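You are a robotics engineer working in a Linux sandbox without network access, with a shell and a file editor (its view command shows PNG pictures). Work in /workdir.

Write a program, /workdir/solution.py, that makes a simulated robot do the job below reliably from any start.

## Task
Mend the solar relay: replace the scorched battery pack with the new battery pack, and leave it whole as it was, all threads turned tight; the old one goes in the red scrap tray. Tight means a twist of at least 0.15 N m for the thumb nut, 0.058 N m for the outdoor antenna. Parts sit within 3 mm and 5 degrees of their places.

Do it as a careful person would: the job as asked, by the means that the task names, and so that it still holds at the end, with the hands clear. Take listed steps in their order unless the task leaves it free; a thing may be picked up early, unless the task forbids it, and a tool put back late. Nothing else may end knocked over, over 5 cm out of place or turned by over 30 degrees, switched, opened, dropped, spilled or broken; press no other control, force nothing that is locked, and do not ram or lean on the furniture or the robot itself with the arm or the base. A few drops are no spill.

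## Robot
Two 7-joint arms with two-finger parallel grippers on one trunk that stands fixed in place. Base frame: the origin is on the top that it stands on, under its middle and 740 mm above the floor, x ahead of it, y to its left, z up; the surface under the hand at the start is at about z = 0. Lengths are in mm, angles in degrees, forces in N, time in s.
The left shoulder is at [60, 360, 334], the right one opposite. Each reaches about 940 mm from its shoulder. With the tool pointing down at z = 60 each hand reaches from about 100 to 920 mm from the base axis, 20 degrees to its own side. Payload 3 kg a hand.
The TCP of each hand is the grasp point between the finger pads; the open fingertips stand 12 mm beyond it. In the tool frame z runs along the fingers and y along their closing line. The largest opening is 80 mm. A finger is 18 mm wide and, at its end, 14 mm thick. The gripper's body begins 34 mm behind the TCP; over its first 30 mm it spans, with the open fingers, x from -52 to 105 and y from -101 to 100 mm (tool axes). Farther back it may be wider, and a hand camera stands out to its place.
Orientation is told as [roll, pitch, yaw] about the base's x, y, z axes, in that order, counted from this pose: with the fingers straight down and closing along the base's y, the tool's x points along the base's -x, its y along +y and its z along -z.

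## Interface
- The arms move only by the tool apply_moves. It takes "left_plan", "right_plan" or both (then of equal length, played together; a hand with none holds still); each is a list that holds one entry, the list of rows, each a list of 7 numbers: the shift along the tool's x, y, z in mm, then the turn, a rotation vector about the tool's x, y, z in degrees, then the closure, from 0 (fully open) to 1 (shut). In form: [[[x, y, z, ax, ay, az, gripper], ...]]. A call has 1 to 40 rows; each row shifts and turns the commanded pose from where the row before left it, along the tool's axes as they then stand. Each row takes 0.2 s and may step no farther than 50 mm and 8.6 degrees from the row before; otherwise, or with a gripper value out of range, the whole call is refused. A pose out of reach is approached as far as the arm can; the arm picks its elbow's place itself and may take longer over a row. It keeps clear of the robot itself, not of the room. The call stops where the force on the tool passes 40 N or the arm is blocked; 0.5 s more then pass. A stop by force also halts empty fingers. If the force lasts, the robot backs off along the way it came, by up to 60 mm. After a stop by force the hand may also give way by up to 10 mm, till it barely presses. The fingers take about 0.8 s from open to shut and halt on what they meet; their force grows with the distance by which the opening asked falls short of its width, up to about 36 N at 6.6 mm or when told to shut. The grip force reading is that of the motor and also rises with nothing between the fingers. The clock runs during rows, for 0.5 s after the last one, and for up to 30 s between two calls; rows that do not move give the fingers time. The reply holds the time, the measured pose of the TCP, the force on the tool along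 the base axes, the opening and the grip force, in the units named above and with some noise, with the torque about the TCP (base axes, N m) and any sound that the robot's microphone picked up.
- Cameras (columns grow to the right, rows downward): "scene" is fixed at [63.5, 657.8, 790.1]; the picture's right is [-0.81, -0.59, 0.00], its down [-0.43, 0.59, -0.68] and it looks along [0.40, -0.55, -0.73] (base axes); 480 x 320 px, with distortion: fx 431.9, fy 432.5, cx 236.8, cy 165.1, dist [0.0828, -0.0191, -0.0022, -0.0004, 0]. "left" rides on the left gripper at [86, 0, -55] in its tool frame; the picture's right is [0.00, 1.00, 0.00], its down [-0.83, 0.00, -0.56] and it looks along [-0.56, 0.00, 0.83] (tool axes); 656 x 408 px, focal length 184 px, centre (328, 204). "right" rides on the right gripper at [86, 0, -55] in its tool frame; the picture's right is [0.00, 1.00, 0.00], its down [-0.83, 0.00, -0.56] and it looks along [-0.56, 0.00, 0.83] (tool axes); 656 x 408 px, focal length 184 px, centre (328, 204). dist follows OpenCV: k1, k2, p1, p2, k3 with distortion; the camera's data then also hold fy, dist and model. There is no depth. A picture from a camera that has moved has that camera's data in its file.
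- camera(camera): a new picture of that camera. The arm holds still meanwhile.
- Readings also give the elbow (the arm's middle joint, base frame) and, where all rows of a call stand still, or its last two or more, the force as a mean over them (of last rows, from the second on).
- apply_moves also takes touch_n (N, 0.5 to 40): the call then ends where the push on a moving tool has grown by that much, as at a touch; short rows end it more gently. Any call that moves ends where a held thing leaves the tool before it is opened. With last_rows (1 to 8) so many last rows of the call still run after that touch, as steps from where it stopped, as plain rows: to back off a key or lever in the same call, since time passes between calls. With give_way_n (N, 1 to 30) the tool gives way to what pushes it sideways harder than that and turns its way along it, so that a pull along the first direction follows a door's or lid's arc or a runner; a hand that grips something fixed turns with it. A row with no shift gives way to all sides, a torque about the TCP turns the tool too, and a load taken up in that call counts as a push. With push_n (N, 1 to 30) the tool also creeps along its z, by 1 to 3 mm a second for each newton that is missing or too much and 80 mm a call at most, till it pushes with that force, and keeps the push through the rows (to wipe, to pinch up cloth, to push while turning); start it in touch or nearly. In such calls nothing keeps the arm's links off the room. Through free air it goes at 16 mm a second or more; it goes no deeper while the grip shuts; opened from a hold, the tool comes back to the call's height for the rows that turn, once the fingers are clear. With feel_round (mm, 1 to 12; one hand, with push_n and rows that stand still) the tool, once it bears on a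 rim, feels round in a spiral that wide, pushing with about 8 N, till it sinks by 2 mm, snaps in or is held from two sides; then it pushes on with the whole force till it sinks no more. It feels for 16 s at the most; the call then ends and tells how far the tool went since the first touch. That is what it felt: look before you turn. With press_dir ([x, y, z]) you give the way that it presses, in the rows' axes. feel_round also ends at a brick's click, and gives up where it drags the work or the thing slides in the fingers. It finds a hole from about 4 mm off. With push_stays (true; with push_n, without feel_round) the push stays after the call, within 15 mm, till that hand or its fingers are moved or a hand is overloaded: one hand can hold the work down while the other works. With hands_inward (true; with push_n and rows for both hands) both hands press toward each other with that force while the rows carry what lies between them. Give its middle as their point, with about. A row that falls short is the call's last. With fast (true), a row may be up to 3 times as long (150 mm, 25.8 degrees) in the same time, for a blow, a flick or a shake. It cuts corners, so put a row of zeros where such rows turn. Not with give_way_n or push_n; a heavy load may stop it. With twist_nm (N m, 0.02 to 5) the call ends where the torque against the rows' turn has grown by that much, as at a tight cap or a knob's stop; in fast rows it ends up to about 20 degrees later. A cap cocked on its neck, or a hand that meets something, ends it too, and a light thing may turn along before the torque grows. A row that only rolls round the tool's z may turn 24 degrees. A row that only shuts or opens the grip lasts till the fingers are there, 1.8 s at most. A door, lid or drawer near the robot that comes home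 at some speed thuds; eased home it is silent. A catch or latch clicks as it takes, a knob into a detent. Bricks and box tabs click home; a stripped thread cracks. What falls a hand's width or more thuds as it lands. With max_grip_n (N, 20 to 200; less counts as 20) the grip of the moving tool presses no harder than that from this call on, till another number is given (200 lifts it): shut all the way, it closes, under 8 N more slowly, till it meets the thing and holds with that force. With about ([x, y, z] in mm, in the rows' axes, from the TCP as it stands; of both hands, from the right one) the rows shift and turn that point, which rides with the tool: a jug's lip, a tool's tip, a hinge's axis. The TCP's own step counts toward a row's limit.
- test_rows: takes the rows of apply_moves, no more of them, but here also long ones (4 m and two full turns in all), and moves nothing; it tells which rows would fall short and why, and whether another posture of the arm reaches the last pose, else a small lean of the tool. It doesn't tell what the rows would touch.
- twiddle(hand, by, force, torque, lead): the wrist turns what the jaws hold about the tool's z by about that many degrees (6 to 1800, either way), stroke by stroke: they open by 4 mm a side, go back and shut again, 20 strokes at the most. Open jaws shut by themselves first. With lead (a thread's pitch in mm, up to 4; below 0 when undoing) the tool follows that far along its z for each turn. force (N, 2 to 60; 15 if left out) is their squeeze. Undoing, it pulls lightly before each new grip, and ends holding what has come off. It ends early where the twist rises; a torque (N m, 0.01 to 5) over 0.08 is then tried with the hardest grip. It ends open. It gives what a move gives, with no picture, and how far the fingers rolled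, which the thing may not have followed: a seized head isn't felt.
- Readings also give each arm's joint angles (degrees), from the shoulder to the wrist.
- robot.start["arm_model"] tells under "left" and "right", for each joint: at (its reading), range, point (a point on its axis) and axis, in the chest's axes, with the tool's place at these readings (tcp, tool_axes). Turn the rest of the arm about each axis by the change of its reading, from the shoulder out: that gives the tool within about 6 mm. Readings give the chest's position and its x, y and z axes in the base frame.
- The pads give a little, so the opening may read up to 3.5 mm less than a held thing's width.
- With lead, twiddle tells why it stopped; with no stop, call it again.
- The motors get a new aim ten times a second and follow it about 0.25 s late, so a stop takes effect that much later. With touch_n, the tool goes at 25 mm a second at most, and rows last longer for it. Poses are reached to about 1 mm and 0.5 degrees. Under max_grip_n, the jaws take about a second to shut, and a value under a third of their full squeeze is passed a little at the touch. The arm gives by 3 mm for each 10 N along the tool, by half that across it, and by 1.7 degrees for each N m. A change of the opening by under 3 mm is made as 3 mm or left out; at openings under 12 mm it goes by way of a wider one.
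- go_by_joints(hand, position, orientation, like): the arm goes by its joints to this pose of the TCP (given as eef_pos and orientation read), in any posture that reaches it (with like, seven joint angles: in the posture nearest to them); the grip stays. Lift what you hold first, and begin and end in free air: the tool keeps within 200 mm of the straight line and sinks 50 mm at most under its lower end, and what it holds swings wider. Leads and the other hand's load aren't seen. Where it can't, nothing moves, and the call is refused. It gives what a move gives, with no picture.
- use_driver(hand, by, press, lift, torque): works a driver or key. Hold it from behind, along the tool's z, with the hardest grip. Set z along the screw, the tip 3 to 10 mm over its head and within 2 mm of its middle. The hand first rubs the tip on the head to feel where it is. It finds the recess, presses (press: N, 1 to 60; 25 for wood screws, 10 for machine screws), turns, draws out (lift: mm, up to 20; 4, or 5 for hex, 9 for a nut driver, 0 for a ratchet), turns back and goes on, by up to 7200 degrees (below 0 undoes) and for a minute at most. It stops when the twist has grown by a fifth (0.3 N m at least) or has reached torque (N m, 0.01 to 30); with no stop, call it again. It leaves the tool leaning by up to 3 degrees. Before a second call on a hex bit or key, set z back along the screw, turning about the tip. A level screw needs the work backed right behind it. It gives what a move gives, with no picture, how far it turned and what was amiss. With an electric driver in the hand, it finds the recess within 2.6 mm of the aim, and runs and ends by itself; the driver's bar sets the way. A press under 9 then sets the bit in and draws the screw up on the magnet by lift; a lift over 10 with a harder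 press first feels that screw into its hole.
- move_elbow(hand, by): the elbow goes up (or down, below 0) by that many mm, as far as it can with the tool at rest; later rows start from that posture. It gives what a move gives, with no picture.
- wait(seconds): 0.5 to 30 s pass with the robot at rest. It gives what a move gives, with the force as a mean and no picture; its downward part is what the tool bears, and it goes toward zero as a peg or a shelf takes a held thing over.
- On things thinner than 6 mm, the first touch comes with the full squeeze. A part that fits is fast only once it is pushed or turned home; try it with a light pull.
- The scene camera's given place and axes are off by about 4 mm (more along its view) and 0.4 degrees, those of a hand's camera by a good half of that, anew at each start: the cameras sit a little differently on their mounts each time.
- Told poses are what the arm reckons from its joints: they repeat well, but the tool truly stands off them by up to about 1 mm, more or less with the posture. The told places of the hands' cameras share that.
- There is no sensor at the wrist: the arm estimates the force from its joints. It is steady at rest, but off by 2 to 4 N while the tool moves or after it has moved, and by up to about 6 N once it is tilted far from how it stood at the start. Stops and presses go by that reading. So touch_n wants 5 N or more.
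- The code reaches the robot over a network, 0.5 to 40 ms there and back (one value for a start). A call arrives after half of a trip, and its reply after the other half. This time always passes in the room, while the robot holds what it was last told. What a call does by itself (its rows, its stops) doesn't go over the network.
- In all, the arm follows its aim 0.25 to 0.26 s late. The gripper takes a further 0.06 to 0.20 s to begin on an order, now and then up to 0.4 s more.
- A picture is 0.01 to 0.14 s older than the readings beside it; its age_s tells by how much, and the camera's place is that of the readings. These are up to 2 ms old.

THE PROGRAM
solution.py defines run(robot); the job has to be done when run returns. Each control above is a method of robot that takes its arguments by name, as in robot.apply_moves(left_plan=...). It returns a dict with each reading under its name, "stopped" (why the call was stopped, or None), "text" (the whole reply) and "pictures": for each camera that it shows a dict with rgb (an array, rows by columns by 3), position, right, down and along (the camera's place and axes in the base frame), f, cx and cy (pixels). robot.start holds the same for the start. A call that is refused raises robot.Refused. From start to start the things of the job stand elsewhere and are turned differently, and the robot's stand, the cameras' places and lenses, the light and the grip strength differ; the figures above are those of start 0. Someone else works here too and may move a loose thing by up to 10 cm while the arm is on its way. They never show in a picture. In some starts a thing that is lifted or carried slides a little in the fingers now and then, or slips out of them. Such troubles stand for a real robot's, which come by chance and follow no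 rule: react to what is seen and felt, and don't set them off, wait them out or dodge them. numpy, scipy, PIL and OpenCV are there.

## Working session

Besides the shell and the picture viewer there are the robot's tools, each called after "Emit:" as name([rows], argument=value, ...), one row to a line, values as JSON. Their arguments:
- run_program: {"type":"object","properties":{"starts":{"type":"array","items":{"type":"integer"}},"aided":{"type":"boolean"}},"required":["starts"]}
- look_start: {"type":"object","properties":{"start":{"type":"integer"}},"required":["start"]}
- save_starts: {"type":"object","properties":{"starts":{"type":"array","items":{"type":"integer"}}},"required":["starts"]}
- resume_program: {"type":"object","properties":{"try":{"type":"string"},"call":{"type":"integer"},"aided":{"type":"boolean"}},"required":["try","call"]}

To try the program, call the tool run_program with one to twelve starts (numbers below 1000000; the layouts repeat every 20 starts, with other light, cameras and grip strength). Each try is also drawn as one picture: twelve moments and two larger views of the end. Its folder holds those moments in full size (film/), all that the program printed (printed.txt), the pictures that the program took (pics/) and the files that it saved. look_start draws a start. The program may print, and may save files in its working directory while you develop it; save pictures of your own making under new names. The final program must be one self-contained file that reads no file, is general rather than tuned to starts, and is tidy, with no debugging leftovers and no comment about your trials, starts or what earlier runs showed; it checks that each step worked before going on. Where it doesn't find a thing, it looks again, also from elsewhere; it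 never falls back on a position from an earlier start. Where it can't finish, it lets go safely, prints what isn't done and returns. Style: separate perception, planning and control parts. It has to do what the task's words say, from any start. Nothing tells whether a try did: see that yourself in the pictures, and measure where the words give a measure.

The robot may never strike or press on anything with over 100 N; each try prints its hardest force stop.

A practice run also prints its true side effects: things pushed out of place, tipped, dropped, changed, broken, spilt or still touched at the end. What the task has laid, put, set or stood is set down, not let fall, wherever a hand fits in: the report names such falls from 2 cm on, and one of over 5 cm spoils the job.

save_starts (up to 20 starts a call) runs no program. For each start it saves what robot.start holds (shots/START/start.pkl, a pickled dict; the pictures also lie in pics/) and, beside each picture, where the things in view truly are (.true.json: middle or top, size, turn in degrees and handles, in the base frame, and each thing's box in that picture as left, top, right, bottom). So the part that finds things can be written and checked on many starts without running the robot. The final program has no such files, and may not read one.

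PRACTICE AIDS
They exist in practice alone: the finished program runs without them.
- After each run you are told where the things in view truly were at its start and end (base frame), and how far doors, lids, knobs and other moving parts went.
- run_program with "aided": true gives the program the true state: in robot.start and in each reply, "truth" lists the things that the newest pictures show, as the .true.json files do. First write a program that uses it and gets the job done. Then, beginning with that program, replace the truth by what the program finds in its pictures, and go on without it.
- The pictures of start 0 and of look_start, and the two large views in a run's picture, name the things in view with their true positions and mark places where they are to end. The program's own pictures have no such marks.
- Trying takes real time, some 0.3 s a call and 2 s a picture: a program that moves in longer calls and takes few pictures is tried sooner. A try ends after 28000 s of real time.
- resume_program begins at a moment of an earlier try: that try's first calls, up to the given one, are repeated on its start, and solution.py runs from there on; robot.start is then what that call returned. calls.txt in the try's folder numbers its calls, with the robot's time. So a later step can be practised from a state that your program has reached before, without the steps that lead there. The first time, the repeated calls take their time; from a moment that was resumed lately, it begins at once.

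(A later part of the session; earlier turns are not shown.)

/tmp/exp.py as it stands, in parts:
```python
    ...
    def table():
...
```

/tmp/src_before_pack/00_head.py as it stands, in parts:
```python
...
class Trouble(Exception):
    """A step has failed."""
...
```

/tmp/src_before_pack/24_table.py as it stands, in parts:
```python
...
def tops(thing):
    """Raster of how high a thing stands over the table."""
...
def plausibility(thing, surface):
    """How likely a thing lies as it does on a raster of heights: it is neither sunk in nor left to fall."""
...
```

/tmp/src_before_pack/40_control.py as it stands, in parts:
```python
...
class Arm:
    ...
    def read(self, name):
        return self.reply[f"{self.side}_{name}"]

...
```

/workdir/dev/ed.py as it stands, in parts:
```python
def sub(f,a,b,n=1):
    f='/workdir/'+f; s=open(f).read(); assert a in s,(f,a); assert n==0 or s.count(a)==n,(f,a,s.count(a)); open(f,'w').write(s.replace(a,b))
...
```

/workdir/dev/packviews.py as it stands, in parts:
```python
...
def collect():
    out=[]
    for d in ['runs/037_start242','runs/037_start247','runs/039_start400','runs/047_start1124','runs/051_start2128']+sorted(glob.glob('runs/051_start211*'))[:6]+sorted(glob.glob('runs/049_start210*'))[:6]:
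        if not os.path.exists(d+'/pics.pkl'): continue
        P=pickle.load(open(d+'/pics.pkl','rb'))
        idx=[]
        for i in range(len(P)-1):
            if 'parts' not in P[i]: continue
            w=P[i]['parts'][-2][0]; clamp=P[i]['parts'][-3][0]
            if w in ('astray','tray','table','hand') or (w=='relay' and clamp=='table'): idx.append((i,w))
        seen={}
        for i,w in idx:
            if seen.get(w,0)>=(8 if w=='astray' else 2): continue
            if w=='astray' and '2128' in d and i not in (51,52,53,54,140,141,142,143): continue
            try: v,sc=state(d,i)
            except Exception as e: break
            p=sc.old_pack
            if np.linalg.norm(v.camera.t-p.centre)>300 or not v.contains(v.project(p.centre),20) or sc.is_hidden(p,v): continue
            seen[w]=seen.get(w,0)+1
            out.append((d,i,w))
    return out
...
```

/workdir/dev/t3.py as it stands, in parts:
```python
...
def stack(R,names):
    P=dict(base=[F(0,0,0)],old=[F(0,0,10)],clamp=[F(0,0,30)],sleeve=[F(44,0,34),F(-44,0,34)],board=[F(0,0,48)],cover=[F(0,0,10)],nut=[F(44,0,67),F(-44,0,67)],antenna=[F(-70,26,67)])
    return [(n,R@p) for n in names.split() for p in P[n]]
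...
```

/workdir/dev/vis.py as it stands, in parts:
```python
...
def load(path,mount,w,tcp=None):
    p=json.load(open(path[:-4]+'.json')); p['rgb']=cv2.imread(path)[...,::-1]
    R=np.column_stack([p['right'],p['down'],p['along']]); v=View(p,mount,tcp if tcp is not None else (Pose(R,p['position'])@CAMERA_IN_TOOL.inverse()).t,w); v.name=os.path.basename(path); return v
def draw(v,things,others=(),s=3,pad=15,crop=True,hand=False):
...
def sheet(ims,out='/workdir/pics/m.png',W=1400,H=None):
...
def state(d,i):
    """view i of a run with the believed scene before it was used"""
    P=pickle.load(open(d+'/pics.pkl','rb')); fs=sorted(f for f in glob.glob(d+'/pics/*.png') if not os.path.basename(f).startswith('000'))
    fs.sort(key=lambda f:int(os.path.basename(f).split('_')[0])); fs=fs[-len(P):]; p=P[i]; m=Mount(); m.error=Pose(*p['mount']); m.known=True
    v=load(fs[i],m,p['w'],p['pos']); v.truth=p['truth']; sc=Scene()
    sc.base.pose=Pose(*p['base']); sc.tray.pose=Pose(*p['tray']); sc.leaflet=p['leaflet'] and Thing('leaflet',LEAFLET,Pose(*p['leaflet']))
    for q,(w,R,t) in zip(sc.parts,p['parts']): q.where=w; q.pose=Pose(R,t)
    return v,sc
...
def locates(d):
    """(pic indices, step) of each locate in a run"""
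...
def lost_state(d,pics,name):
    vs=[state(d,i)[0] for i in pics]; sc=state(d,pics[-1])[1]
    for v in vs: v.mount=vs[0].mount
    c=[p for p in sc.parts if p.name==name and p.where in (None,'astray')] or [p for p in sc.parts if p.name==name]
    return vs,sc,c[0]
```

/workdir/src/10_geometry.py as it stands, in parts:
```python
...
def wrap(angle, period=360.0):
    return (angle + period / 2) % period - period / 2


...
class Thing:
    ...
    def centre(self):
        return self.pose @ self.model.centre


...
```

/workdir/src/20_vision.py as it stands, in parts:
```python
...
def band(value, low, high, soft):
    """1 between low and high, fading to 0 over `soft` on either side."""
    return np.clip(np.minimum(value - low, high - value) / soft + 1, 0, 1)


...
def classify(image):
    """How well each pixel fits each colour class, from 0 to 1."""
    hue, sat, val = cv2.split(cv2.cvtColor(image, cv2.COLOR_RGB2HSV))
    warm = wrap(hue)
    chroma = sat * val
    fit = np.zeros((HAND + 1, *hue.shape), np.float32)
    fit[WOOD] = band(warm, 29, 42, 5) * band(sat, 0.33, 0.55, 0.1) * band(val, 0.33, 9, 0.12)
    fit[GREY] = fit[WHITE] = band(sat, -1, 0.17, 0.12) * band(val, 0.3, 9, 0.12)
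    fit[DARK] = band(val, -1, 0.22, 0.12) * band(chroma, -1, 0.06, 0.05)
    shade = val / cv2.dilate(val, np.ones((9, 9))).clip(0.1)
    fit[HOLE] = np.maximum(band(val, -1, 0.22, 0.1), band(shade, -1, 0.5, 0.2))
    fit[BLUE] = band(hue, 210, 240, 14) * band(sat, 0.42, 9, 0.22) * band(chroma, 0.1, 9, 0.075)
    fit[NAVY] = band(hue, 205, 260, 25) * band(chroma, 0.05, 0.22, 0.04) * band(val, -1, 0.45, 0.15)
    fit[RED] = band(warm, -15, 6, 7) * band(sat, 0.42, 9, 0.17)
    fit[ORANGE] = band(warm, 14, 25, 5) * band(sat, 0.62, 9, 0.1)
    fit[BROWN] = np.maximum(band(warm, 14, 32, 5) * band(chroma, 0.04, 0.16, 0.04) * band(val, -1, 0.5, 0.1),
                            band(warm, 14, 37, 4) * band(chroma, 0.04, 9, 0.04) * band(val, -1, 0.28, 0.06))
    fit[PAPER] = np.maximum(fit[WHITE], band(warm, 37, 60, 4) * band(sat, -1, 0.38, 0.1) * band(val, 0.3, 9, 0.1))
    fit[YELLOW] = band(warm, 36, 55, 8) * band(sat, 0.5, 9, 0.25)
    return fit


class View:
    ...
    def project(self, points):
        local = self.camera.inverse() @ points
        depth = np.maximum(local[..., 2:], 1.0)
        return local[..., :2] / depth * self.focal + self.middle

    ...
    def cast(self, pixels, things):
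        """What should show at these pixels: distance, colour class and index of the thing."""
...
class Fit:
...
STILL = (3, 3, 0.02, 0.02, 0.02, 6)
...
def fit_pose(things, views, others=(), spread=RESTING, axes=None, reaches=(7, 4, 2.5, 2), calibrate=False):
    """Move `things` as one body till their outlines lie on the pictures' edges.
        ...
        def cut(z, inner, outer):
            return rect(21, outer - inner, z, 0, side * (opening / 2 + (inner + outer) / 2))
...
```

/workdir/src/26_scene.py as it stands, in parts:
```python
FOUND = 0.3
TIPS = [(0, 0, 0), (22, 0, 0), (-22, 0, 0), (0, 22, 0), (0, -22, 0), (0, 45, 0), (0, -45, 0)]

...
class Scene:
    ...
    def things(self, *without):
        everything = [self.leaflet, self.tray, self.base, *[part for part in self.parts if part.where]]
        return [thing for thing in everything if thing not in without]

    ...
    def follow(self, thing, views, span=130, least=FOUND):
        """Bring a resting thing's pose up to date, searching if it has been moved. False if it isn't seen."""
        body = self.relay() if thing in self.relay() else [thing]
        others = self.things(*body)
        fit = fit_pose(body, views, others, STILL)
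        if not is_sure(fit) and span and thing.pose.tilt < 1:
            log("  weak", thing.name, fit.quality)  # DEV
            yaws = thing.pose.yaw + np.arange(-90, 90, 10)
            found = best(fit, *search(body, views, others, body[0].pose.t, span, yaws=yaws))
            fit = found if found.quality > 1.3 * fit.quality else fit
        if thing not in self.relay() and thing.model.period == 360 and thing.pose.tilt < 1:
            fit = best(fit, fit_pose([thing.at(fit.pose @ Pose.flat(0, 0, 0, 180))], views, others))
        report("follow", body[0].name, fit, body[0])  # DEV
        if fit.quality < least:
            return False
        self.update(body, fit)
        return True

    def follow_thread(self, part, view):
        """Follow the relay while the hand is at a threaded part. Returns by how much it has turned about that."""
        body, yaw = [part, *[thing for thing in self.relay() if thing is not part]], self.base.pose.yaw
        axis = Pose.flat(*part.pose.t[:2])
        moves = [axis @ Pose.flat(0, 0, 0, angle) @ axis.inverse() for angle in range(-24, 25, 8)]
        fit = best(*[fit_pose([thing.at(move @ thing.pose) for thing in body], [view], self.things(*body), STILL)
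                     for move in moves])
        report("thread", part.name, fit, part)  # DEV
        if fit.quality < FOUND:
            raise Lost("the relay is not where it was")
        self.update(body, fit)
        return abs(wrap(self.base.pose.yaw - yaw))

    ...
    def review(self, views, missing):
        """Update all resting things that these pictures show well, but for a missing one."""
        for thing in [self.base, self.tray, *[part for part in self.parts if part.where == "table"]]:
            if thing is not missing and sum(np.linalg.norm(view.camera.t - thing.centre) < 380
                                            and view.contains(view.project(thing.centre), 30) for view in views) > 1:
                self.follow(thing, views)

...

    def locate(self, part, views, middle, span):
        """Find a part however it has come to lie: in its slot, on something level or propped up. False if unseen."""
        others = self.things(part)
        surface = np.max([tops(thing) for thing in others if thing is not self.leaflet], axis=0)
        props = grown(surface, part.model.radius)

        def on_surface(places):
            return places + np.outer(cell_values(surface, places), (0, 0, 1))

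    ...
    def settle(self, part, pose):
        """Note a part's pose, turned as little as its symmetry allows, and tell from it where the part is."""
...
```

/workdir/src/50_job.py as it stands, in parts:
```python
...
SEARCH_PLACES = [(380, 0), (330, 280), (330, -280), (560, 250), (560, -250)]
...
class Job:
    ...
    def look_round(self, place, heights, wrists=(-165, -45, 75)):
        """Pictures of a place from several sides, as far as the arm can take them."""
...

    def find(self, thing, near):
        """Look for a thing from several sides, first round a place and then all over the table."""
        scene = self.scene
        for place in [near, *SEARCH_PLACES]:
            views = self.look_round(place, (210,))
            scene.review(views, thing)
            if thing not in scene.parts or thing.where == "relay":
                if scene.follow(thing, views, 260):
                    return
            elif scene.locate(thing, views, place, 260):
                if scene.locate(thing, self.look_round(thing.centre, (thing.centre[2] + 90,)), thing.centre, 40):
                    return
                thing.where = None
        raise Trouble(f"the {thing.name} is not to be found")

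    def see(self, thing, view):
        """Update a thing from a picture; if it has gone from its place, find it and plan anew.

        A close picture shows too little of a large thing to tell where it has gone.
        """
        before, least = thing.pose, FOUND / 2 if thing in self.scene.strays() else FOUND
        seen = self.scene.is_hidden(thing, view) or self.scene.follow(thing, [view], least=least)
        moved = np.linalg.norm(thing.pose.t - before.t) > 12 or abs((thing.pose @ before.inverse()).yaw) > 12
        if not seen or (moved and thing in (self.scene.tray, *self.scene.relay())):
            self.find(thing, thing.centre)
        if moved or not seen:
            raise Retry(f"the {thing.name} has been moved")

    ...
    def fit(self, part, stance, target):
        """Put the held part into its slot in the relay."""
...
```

```bash
cd /workdir; cat dev/ev.sh; grep -v "gap\|^#\|   follow [^o]" runs/052_start2128/log.txt | cut -c1-150 | head -50
```

```text
#!/bin/sh
# notable events of a run
for d in "$@"; do echo "--- $d"; awk '/^=====/{s=$0;p=0} /RETRY|LOST|BLOCKED|TROUBLE|NOT SEATED|locate|settled (astray|studs)|refused|pick (blocked|missed)|make room|REFUSED|  twist |felt|  weak [^h]|Traceback|thud|crack/{if(!p){print s;p=1};print substr($0,1,170)}' $d/log.txt | uniq | head -${N:-24}; done
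===== 9 old pack tray call 247 t 376
  plan pick relay True [386.0, 167.0, 33.4, 95.1, -0.0, 0.0] 0 37.4
  plan put tray [362.3, -109.6, 27.4, 73.7, -0.0, 0.0] 0.0
LOST old pack a part has slipped out
  cands 0.30@[399, 107, 47]t96 0.30@[399, 107, 47]t96 0.19@[398, 112, 44]t90 0.15@[216, 131, 38]t67
   locate old pack q 0.3 e 0.75 n 150 moved [13.5, 54.3, -4.2] 6.0 tilt 95.6
  settled astray [407.6, 101.2, 48.1] 95.65
  cands 0.38@[400, 106, 47]t84 0.33@[400, 106, 47]t83 0.29@[399, 107, 47]t97 0.29@[399, 107, 47]t97
   locate old pack q 0.38 e 0.8 n 150 moved [-15.4, 10.7, -2.6] 13.2 tilt 83.7
  settled astray [392.1, 111.9, 45.5] 83.73
  plan pick astray True [403.0, 105.4, 51.3, 143.1, -8.5, -29.5] 233.0 37.4
   follow old pack q 0.69 e 0.81 n 100 moved [-0.3, -0.6, -0.0] 1.6 tilt 83.7
  plan put table [570.0, -184.5, 17.2, 120.0, -0.0, 48.0] 6.0
   held old pack q 0.79 e 0.88 n 100 moved [0.2, 0.5, 0.4] 0.2 tilt 4.6
   in hand [-8.0, -0.5, 10.8] [-180.0, -0.7, 52.4]
   touch True 1.09
   follow old pack q 0.64 e 0.78 n 100 moved [0.2, -1.4, 0.0] -0.3 tilt 0.0
  settled table [572.2, -189.4, 0.0] 0.0
  plan pick table True [572.2, -189.4, 23.4, 119.7, -0.0, 0.0] 0 37.4
   follow old pack q 0.65 e 0.75 n 100 moved [0.4, -0.4, 0.0] 1.1 tilt 0.0
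   follow old pack q 0.75 e 0.85 n 100 moved [0.2, -0.0, 0.0] -0.6 tilt 0.0
  plan put tray [363.0, -108.8, 27.4, 74.0, -0.0, 0.0] 0.0
   held old pack q 0.52 e 0.68 n 100 moved [0.8, 0.2, -3.0] -0.5 tilt 3.7
   in hand [-0.4, -0.7, 26.4] [-179.5, 0.0, 3.8]
   touch True 3.35
   follow old pack q 0.67 e 0.81 n 100 moved [-0.3, 0.5, 0.0] 0.2 tilt 0.0
  settled tray [362.3, -108.0, 4.0] 0.0
===== 10 new pack relay call 308 t 518
  plan pick table True [304.1, 366.3, 23.4, 140.1, -0.0, 0.0] 0 37.4
  plan put table [572.0, -156.0, 23.4, 140.0, -0.0, 0.0] 0.0
LOST new pack a part has slipped out
  cands 0.79@[379, 345, 10]t0 0.79@[379, 345, 10]t0 0.78@[379, 345, 10]t1 0.78@[379, 345, 10]t1
   locate new pack q 0.79 e 0.94 n 150 moved [22.4, 135.8, -89.6] 1.0 tilt 0.0
  settled table [379.1, 344.7, 0.0] 0.0
  cands 0.85@[379, 344, 10]t0 0.85@[379, 344, 10]t0 0.85@[379, 344, 10]t0 0.54@[379, 344, 8]t179
   locate new pack q 0.85 e 0.99 n 150 moved [0.1, -0.3, -0.1] -0.1 tilt 0.3
  settled table [379.2, 344.3, 0.0] 0.0
  plan pick table True [379.2, 344.3, 23.4, 18.0, -0.0, 0.0] 0 37.4
  plan put relay [386.1, 167.4, 33.4, 95.1, -0.0, 0.0] 0.0
   held new pack q 0.91 e 0.95 n 100 moved [0.4, 0.4, -0.8] 0.0 tilt 0.4
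   in hand [-0.3, -0.5, 24.2] [180.0, 0.1, 0.2]
   touch True 0.86 [0.2, 0.3, 0.9]
   snap  snap
stopped in row 12 (right hand): the force on the tool changed by as much as was asked; the commanded pose now lies on the row's line, as far along as 
   seated new pack q 0.88 e 0.95 n 100 moved [0.3, 0.1, -0.3] -0.2 tilt 0.9
===== 11 clamp relay call 355 t 593
  plan pick table True [476.3, -90.0, 17.3, 79.8, -0.0, 0.0] 0 13.0
  plan put relay [385.7, 166.4, 47.3, 95.2, -0.0, 0.0] 0.0
   held clamp q 0.77 e 0.82 n 100 moved [0.6, -0.8, -1.2] 0.1 tilt 0.6
   in hand [0.9, -0.5, 18.5] [179.9, -0.1, 0.4]
```

```bash
cd /workdir; cat > /tmp/a.py <<'E'
exec(open('/workdir/dev/vis.py').read())
d='runs/052_start2128'
L=locates(d); print(L)
ims=[]
p=state(d,L[1][0][-1]+1)[1].old_pack
for i in L[0][0]+L[1][0]:
    v,sc=state(d,i)
    f=fit_pose([p],[v],sc.things(sc.old_pack),STILL)
    print(i,p.where,p.pose.t,round(p.pose.tilt),f'q{f.quality:.2f} e{f.edges:.2f} a{f.area:.2f}')
    ims.append(draw(v,f.things,sc.things(sc.old_pack),s=4))
surface = np.max([tops(thing) for thing in sc.things(sc.old_pack) if thing is not sc.leaflet], axis=0)
print(plausibility(p,surface))
sheet(ims,H=330)
E
python3 /tmp/a.py; cat src/24_table.py | sed -n '/def plausibility/,/^def /p'
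```

```text
[([2, 3, 4], 9, 'old pack'), ([5, 6, 7], 9, 'old pack'), ([17, 18, 19], 10, 'new pack'), ([20, 21, 22], 10, 'new pack')]
2 astray [392.1 111.9  45.5] 84 q0.24 e0.79 a0.31
3 astray [392.1 111.9  45.5] 84 q0.44 e0.89 a0.49
4 astray [392.1 111.9  45.5] 84 q0.54 e0.86 a0.63
5 astray [392.1 111.9  45.5] 84 q0.38 e0.63 a0.60
6 astray [392.1 111.9  45.5] 84 q0.58 e0.91 a0.64
7 astray [392.1 111.9  45.5] 84 q0.46 e0.89 a0.52
1.0
def plausibility(thing, surface):
    """How likely a thing lies as it does on a raster of heights: it is neither sunk in nor left to fall."""
    points = thing.pose @ thing.model.skin
    sunk = (points[:, 2] < cell_values(-grown(-surface, 4), points) - 3).mean()
    feet = points[points[:, 2] < cell_values(grown(surface, 4), points) + 2.5] - thing.centre
    borne = len(feet) > 0 and (feet @ ring(1, 0).T).max(0).min() > -2
    return (1 if borne else 0.75) * (1 - sunk) ** 2


def bare_wood(views):
```

View /workdir/pics/m.png

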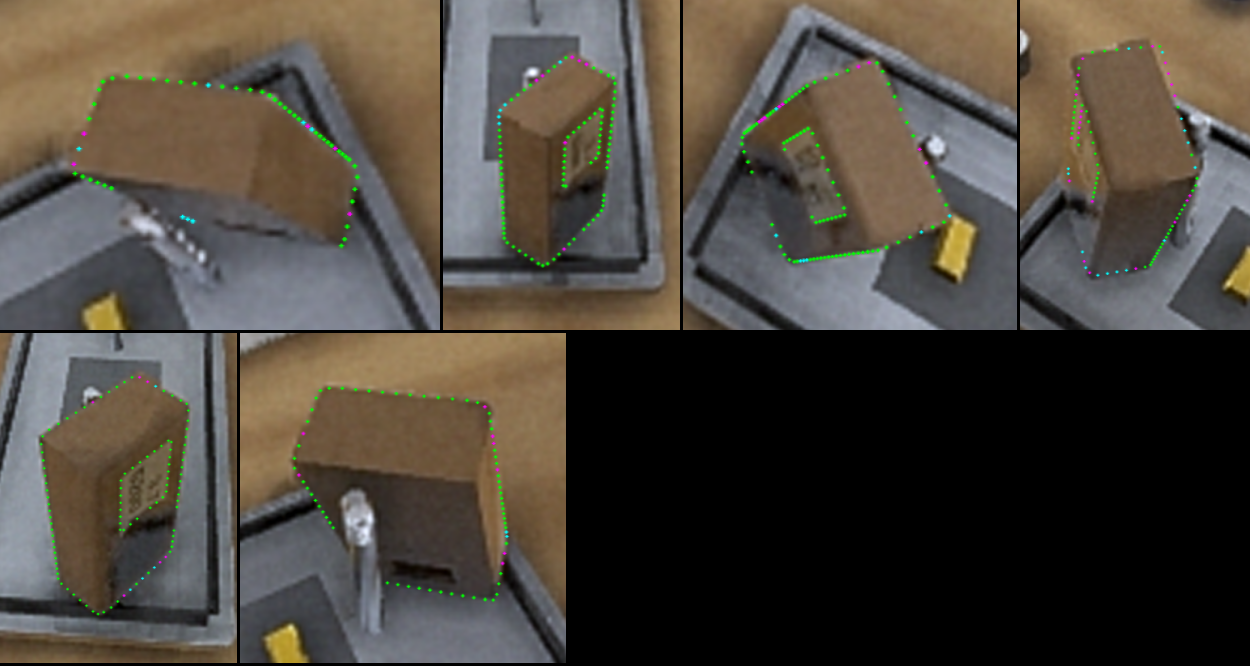

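```bash
cd /workdir; cat > /tmp/a.py <<'E'
exec(open('/workdir/dev/vis.py').read())
d='runs/052_start2128'
L=locates(d)
p=state(d,L[1][0][-1]+1)[1].old_pack
def stats(v,p,others):
    px=np.mgrid[0:656:1,0:408:1].reshape(2,-1).T.astype(float)
    px=px[np.linalg.norm(px-v.project(p.centre),axis=1)<130]
    _,c,o=v.cast(px,[p,*others])
    hsv=cv2.cvtColor(v.image,cv2.COLOR_RGB2HSV); q=hsv[px[:,1].astype(int),px[:,0].astype(int)]
    return q[(o==0)&(c==BROWN)],q[o==-1]
B=[];W=[]
for i in L[0][0]+L[1][0]:
    v,sc=state(d,i); b,w=stats(v,p,sc.things(sc.old_pack)); B.append(b[np.random.randint(len(b),size=1500)]); W.append(w[np.random.randint(len(w),size=3000)])
for d,i,w in pickle.load(open('/workdir/dev/packviews.pkl','rb')):
    if w!='astray': continue
    v,sc=state(d,i); b,w=stats(v,sc.old_pack,sc.things(sc.old_pack))
    if len(b) and len(w): B.append(b[np.random.randint(len(b),size=500)]); W.append(w[np.random.randint(len(w),size=1000)])
B=np.vstack(B);W=np.vstack(W)
def plot(q,a,b):
    f={'h':(wrap(q[:,0])-15)/30,'v':q[:,2]/0.8,'c':q[:,1]*q[:,2]/0.4}
    H=np.histogram2d(f[b],f[a],80,[[0,1],[0,1]])[0][::-1]; return np.sqrt(H/H.max())
ims=[]
for a,b in (('h','v'),('h','c'),('v','c')):
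    im=np.stack([plot(B,a,b),plot(W,a,b),np.zeros((80,80))],-1); im=cv2.resize((im*255).astype(np.uint8),None,fx=5,fy=5,interpolation=0)
    for k in range(0,400,50 if a!='h' else 1000): im[:,k]=90
    if a=='h':
        for k in range(0,30,5): im[:,int(k/30*400)]=90
    for k in range(0,400,50): im[k]=90
    ims.append(im)
sheet(ims)
E
python3 /tmp/a.py
```

```text
(no output)
```

View /workdir/pics/m.png

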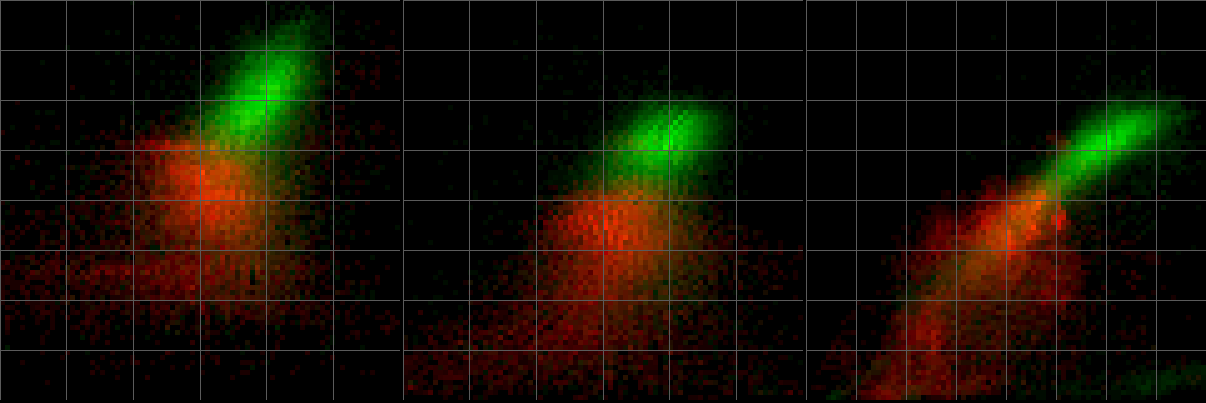

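```bash
cd /workdir; cat > /tmp/e.py <<'E'
exec(open('/workdir/dev/ed.py').read())
sub('src/20_vision.py','band(warm, 14, 32, 5) * band(chroma, 0.04, 0.16, 0.04) * band(val, -1, 0.5, 0.1),','band(warm, 14, 32, 5) * band(chroma, 0.04, 0.19, 0.04) * band(val, -1, 0.5, 0.1),')
sub('src/26_scene.py','def locate(self, part, views, middle, span):','def locate(self, part, views, middle, span, least=FOUND):')
sub('src/26_scene.py','''        if fit.quality < FOUND:
            return False
        self.settle(part, fit.pose)''','''        if fit.quality < least:
            return False
        self.settle(part, fit.pose)''')
cut('src/50_job.py','    def find(self, thing, near):','    def see(self','''    def find(self, thing, near):
        """Look for a thing from several sides, round a place and then all over the table; at last for a faint match."""
        scene = self.scene
        for least, place in itertools.product((FOUND, 0.7 * FOUND), [near, *SEARCH_PLACES]):
            views = self.look_round(place, (210,))
            scene.review(views, thing)
            if thing not in scene.parts or thing.where == "relay":
                if scene.follow(thing, views, 260):
                    return
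            elif scene.locate(thing, views, place, 260, least):
                if scene.locate(thing, self.look_round(thing.centre, (thing.centre[2] + 90,)), thing.centre, 40, least):
                    return
                thing.where = None
        raise Trouble(f"the {thing.name} is not to be found")

''')
E
python3 /tmp/e.py
cat > /tmp/a.py <<'E'
import sys
exec(open('/workdir/dev/vis.py').read())
def log(*a):
    if 'cands' in a[0] or 'settled' in a[0]: print(*a,end=' ')
def report(*a): pass
todo=[]
for d in ['runs/037_start242','runs/037_start247','runs/047_start1124','runs/051_start2128','runs/052_start2128']:
    L=[l for l in locates(d) if l[2]=='old pack' and len(l[0])==3]
    if '051_start2128' in d: L=[L[i] for i in (0,1,22,23,24,25,-4,-3,-2,-1)]
    todo+=[(d,l) for l in L[:16]]
for d,(pics,st,name) in todo[int(sys.argv[1])::2]:
    vs,sc,p=lost_state(d,pics,name)
    near=vs[0].hand.pose.t[2]<160
    print(d[5:],pics[0],'near' if near else 'far',end=' ')
    ok=sc.locate(p,vs,p.centre if near else vs[0].hand.pose.t,40 if near else 260); print(ok,flush=True)
E
python3 /tmp/a.py 0 > /tmp/o1 & python3 /tmp/a.py 1 > /tmp/o2; wait; sort -k1,1 -k2,2n /tmp/o1 /tmp/o2 | cut -c1-150;python3 dev/packq.py /workdir/src
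```

```text
037_start242 64 far   cands 0.68@[304, 51, 24]t6 0.57@[304, 51, 24]t6 0.52@[304, 51, 20]t0 0.45@[305, 51, 20]t0   settled astray [304.5  49.9  13.9] 6
037_start242 67 near   cands 0.64@[304, 50, 24]t7 0.64@[304, 50, 24]t7 0.63@[304, 50, 24]t7 0.45@[304, 50, 22]t173   settled astray [305.1  49.6  14.1
037_start247 56 far   cands 0.74@[254, -130, 24]t13 0.55@[254, -130, 24]t14 0.48@[255, -130, 22]t2 0.47@[254, -129, 20]t0   settled astray [ 255.9 -13
037_start247 59 near   cands 0.63@[254, -130, 24]t12 0.63@[254, -130, 24]t12 0.40@[254, -130, 22]t168 0.39@[254, -130, 22]t168   settled astray [ 255.
047_start1124 48 far   cands 0.65@[163, 76, 24]t5 0.55@[163, 77, 20]t0 0.42@[163, 76, 20]t180 0.41@[163, 76, 22]t175   settled astray [162.5  75.4  13
047_start1124 51 near   cands 0.59@[163, 76, 24]t6 0.58@[163, 76, 24]t6 0.42@[164, 76, 20]t0 0.37@[163, 76, 22]t175   settled astray [162.5  75.4  13.
051_start2128 48 far   cands 0.61@[390, 102, 44]t90 0.61@[390, 102, 44]t90 0.59@[389, 102, 46]t90 0.58@[389, 102, 46]t90   settled astray [387.1 111.7
051_start2128 51 near   cands 0.53@[390, 102, 44]t90 0.53@[390, 102, 44]t90 0.52@[390, 102, 44]t90 0.45@[389, 103, 44]t90   settled astray [387.2 111.
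051_start2128 127 far   cands 0.70@[570, -135, 10]t180 0.66@[569, -135, 11]t177 0.65@[569, -135, 11]t176 0.39@[577, -136, 10]t180   settled astray [ 5
051_start2128 130 near   cands 0.63@[569, -135, 9]t179 0.62@[569, -135, 9]t179 0.62@[569, -135, 9]t179 0.62@[569, -135, 9]t179   settled astray [ 569.
051_start2128 137 far   cands 0.58@[461, -235, 19]t91 0.31@[454, -234, 10]t180 0.27@[457, -235, 23]t159 0.26@[455, -234, 24]t169   settled astray [ 47
051_start2128 140 near   cands 0.56@[461, -235, 18]t89 0.41@[462, -235, 19]t90 0.38@[463, -236, 18]t88 0.38@[463, -236, 19]t88   settled astray [ 471.
051_start2128 192 far   cands 0.24@[454, -237, 34]t90 0.23@[415, -145, 19]t90 0.22@[456, -239, 37]t80 0.22@[413, -153, 19]t90 False
051_start2128 195 far   cands 0.27@[395, -16, 35]t44 0.27@[395, -16, 35]t44 0.25@[390, -17, 31]t36 0.25@[390, -17, 31]t36 False
051_start2128 198 far   cands 0.75@[461, -236, 19]t91 0.74@[461, -236, 19]t91 0.73@[461, -236, 19]t90 0.73@[461, -236, 19]t90   settled astray [ 471. 
051_start2128 201 near   cands 0.58@[461, -235, 19]t90 0.57@[461, -235, 19]t90 0.57@[461, -235, 19]t90 0.57@[461, -235, 19]t90   settled astray [ 471.
052_start2128 2 far   cands 0.54@[399, 107, 47]t96 0.54@[399, 107, 47]t96 0.38@[399, 107, 47]t96 0.32@[398, 112, 44]t90   settled astray [407.5 101.3 
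052_start2128 5 near   cands 0.51@[400, 106, 47]t84 0.45@[400, 106, 47]t83 0.40@[399, 107, 47]t97 0.40@[399, 107, 47]t97   settled astray [392.1 111.9
relay 34 q [0.4, 0.56, 0.58, 0.63, 0.65, 0.66, 0.67, 0.67] med 0.735 e [0.44, 0.74, 0.76, 0.77] wrong [0.0, 0.0, 0.0, 0.0, 0.0]
astray 26 q [0.28, 0.31, 0.38, 0.39, 0.41, 0.42, 0.47, 0.48] med 0.615 e [0.38, 0.4, 0.5, 0.51] wrong [0.16, 0.17, 0.2, 0.21, 0.22]
hand 18 q [0.57, 0.64, 0.66, 0.68, 0.69, 0.7, 0.71, 0.73] med 0.745 e [0.67, 0.69, 0.79, 0.8] wrong [0.0, 0.0, 0.0, 0.0, 0.0]
tray 27 q [0.4, 0.4, 0.45, 0.45, 0.47, 0.5, 0.51, 0.52] med 0.59 e [0.49, 0.51, 0.51, 0.54] wrong [0.12, 0.13, 0.14, 0.26, 0.27]
table 2 q [0.26, 0.34] med 0.30000000000000004 e [0.46, 0.59] wrong [0.12, 0.14]
```

```bash
cd /workdir; cat > /tmp/a.py <<'E'
exec(open('/workdir/dev/vis.py').read())
d='runs/051_start2128'
ims=[]
for i in (192,193,194):
    v,sc=state(d,i); print(v.hand.pose.t)
    ims+=[(np.clip(v.image,0,1)*255).astype(np.uint8),np.repeat((v.fit[BROWN]*255).astype(np.uint8)[...,None],3,2)]
sheet(ims)
E
python3 /tmp/a.py
```

```text
[ 419.9 -251.8  209.6]
[ 420.1 -252.4  210.5]
[ 420.4 -251.7  209.9]
```

View /workdir/pics/m.png

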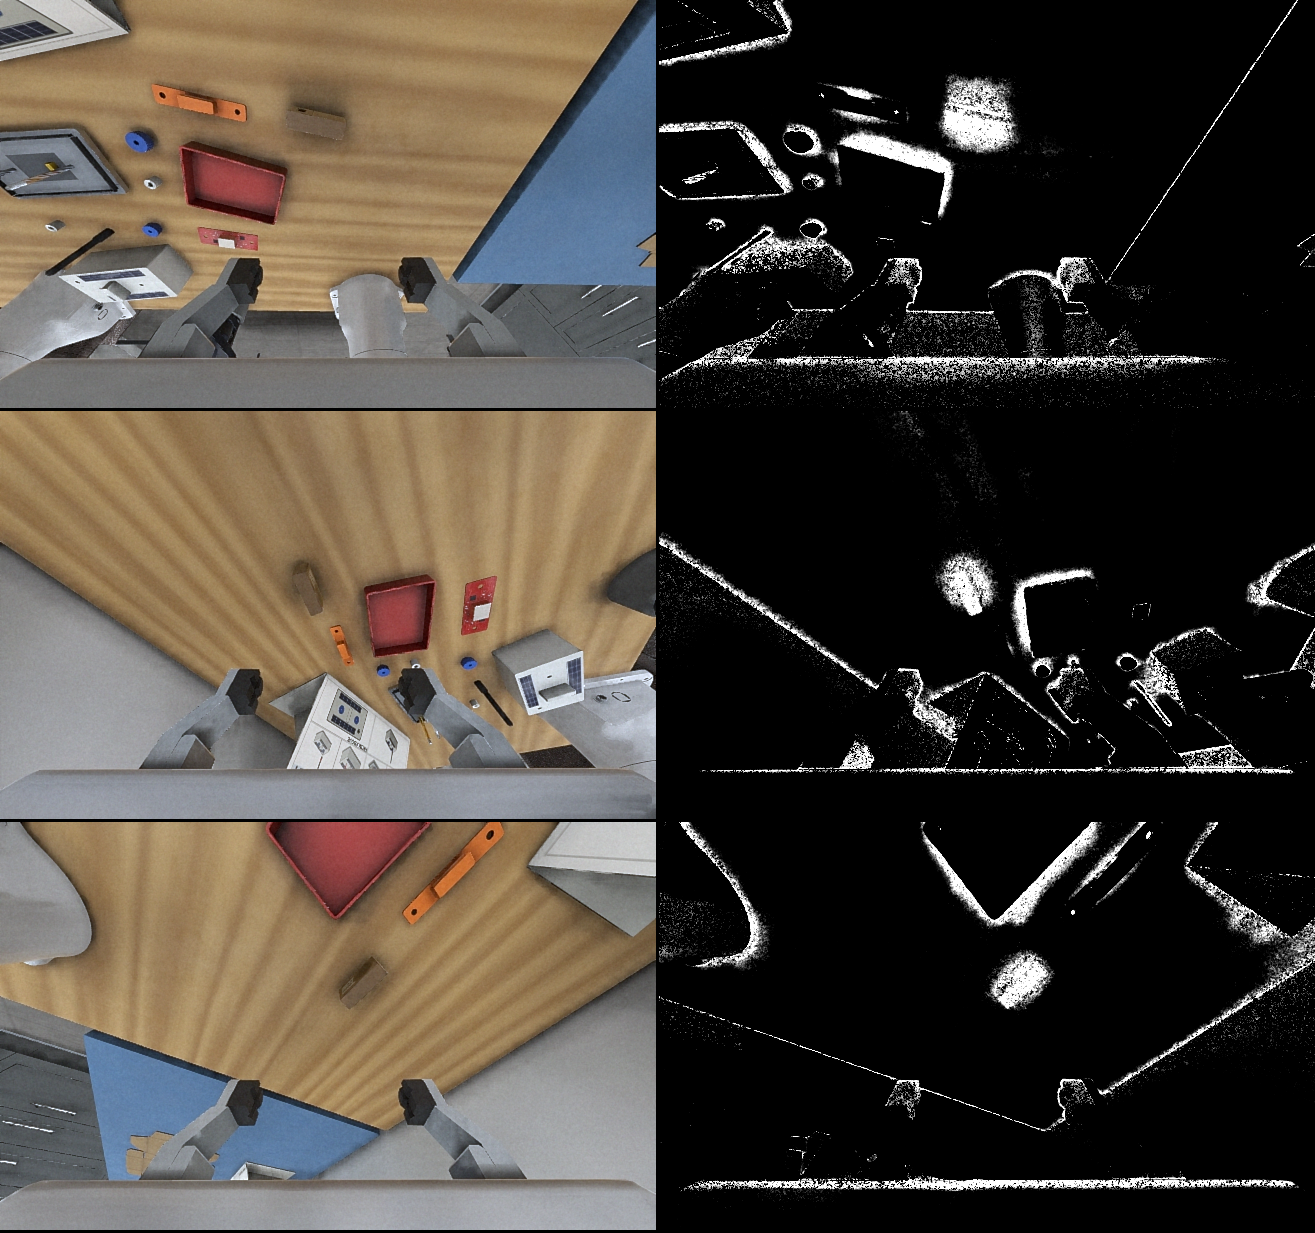

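```bash
cd /workdir; cat > /tmp/e.py <<'E'
exec(open('/workdir/dev/ed.py').read())
sub('src/26_scene.py','FOUND = 0.3\n','FOUND, FAINT = 0.3, 0.21\n')
sub('src/26_scene.py','def locate(self, part, views, middle, span, least=FOUND):','def locate(self, part, views, middle, span, least=FAINT):')
sub('src/50_job.py','(FOUND, 0.7 * FOUND)','(FOUND, FAINT)')
sub('src/50_job.py','elif scene.locate(thing, views, place, 260, least):','elif scene.locate(thing, views, place, 260):')
sub('src/50_job.py','''"""Look for a thing from several sides, round a place and then all over the table; at last for a faint match."""''','''"""Look for a thing round a place and then all over the table. A close look has to bear out what is found."""''')
E
python3 /tmp/e.py; ./build.sh dev
```

```text
2321 solution.py
```

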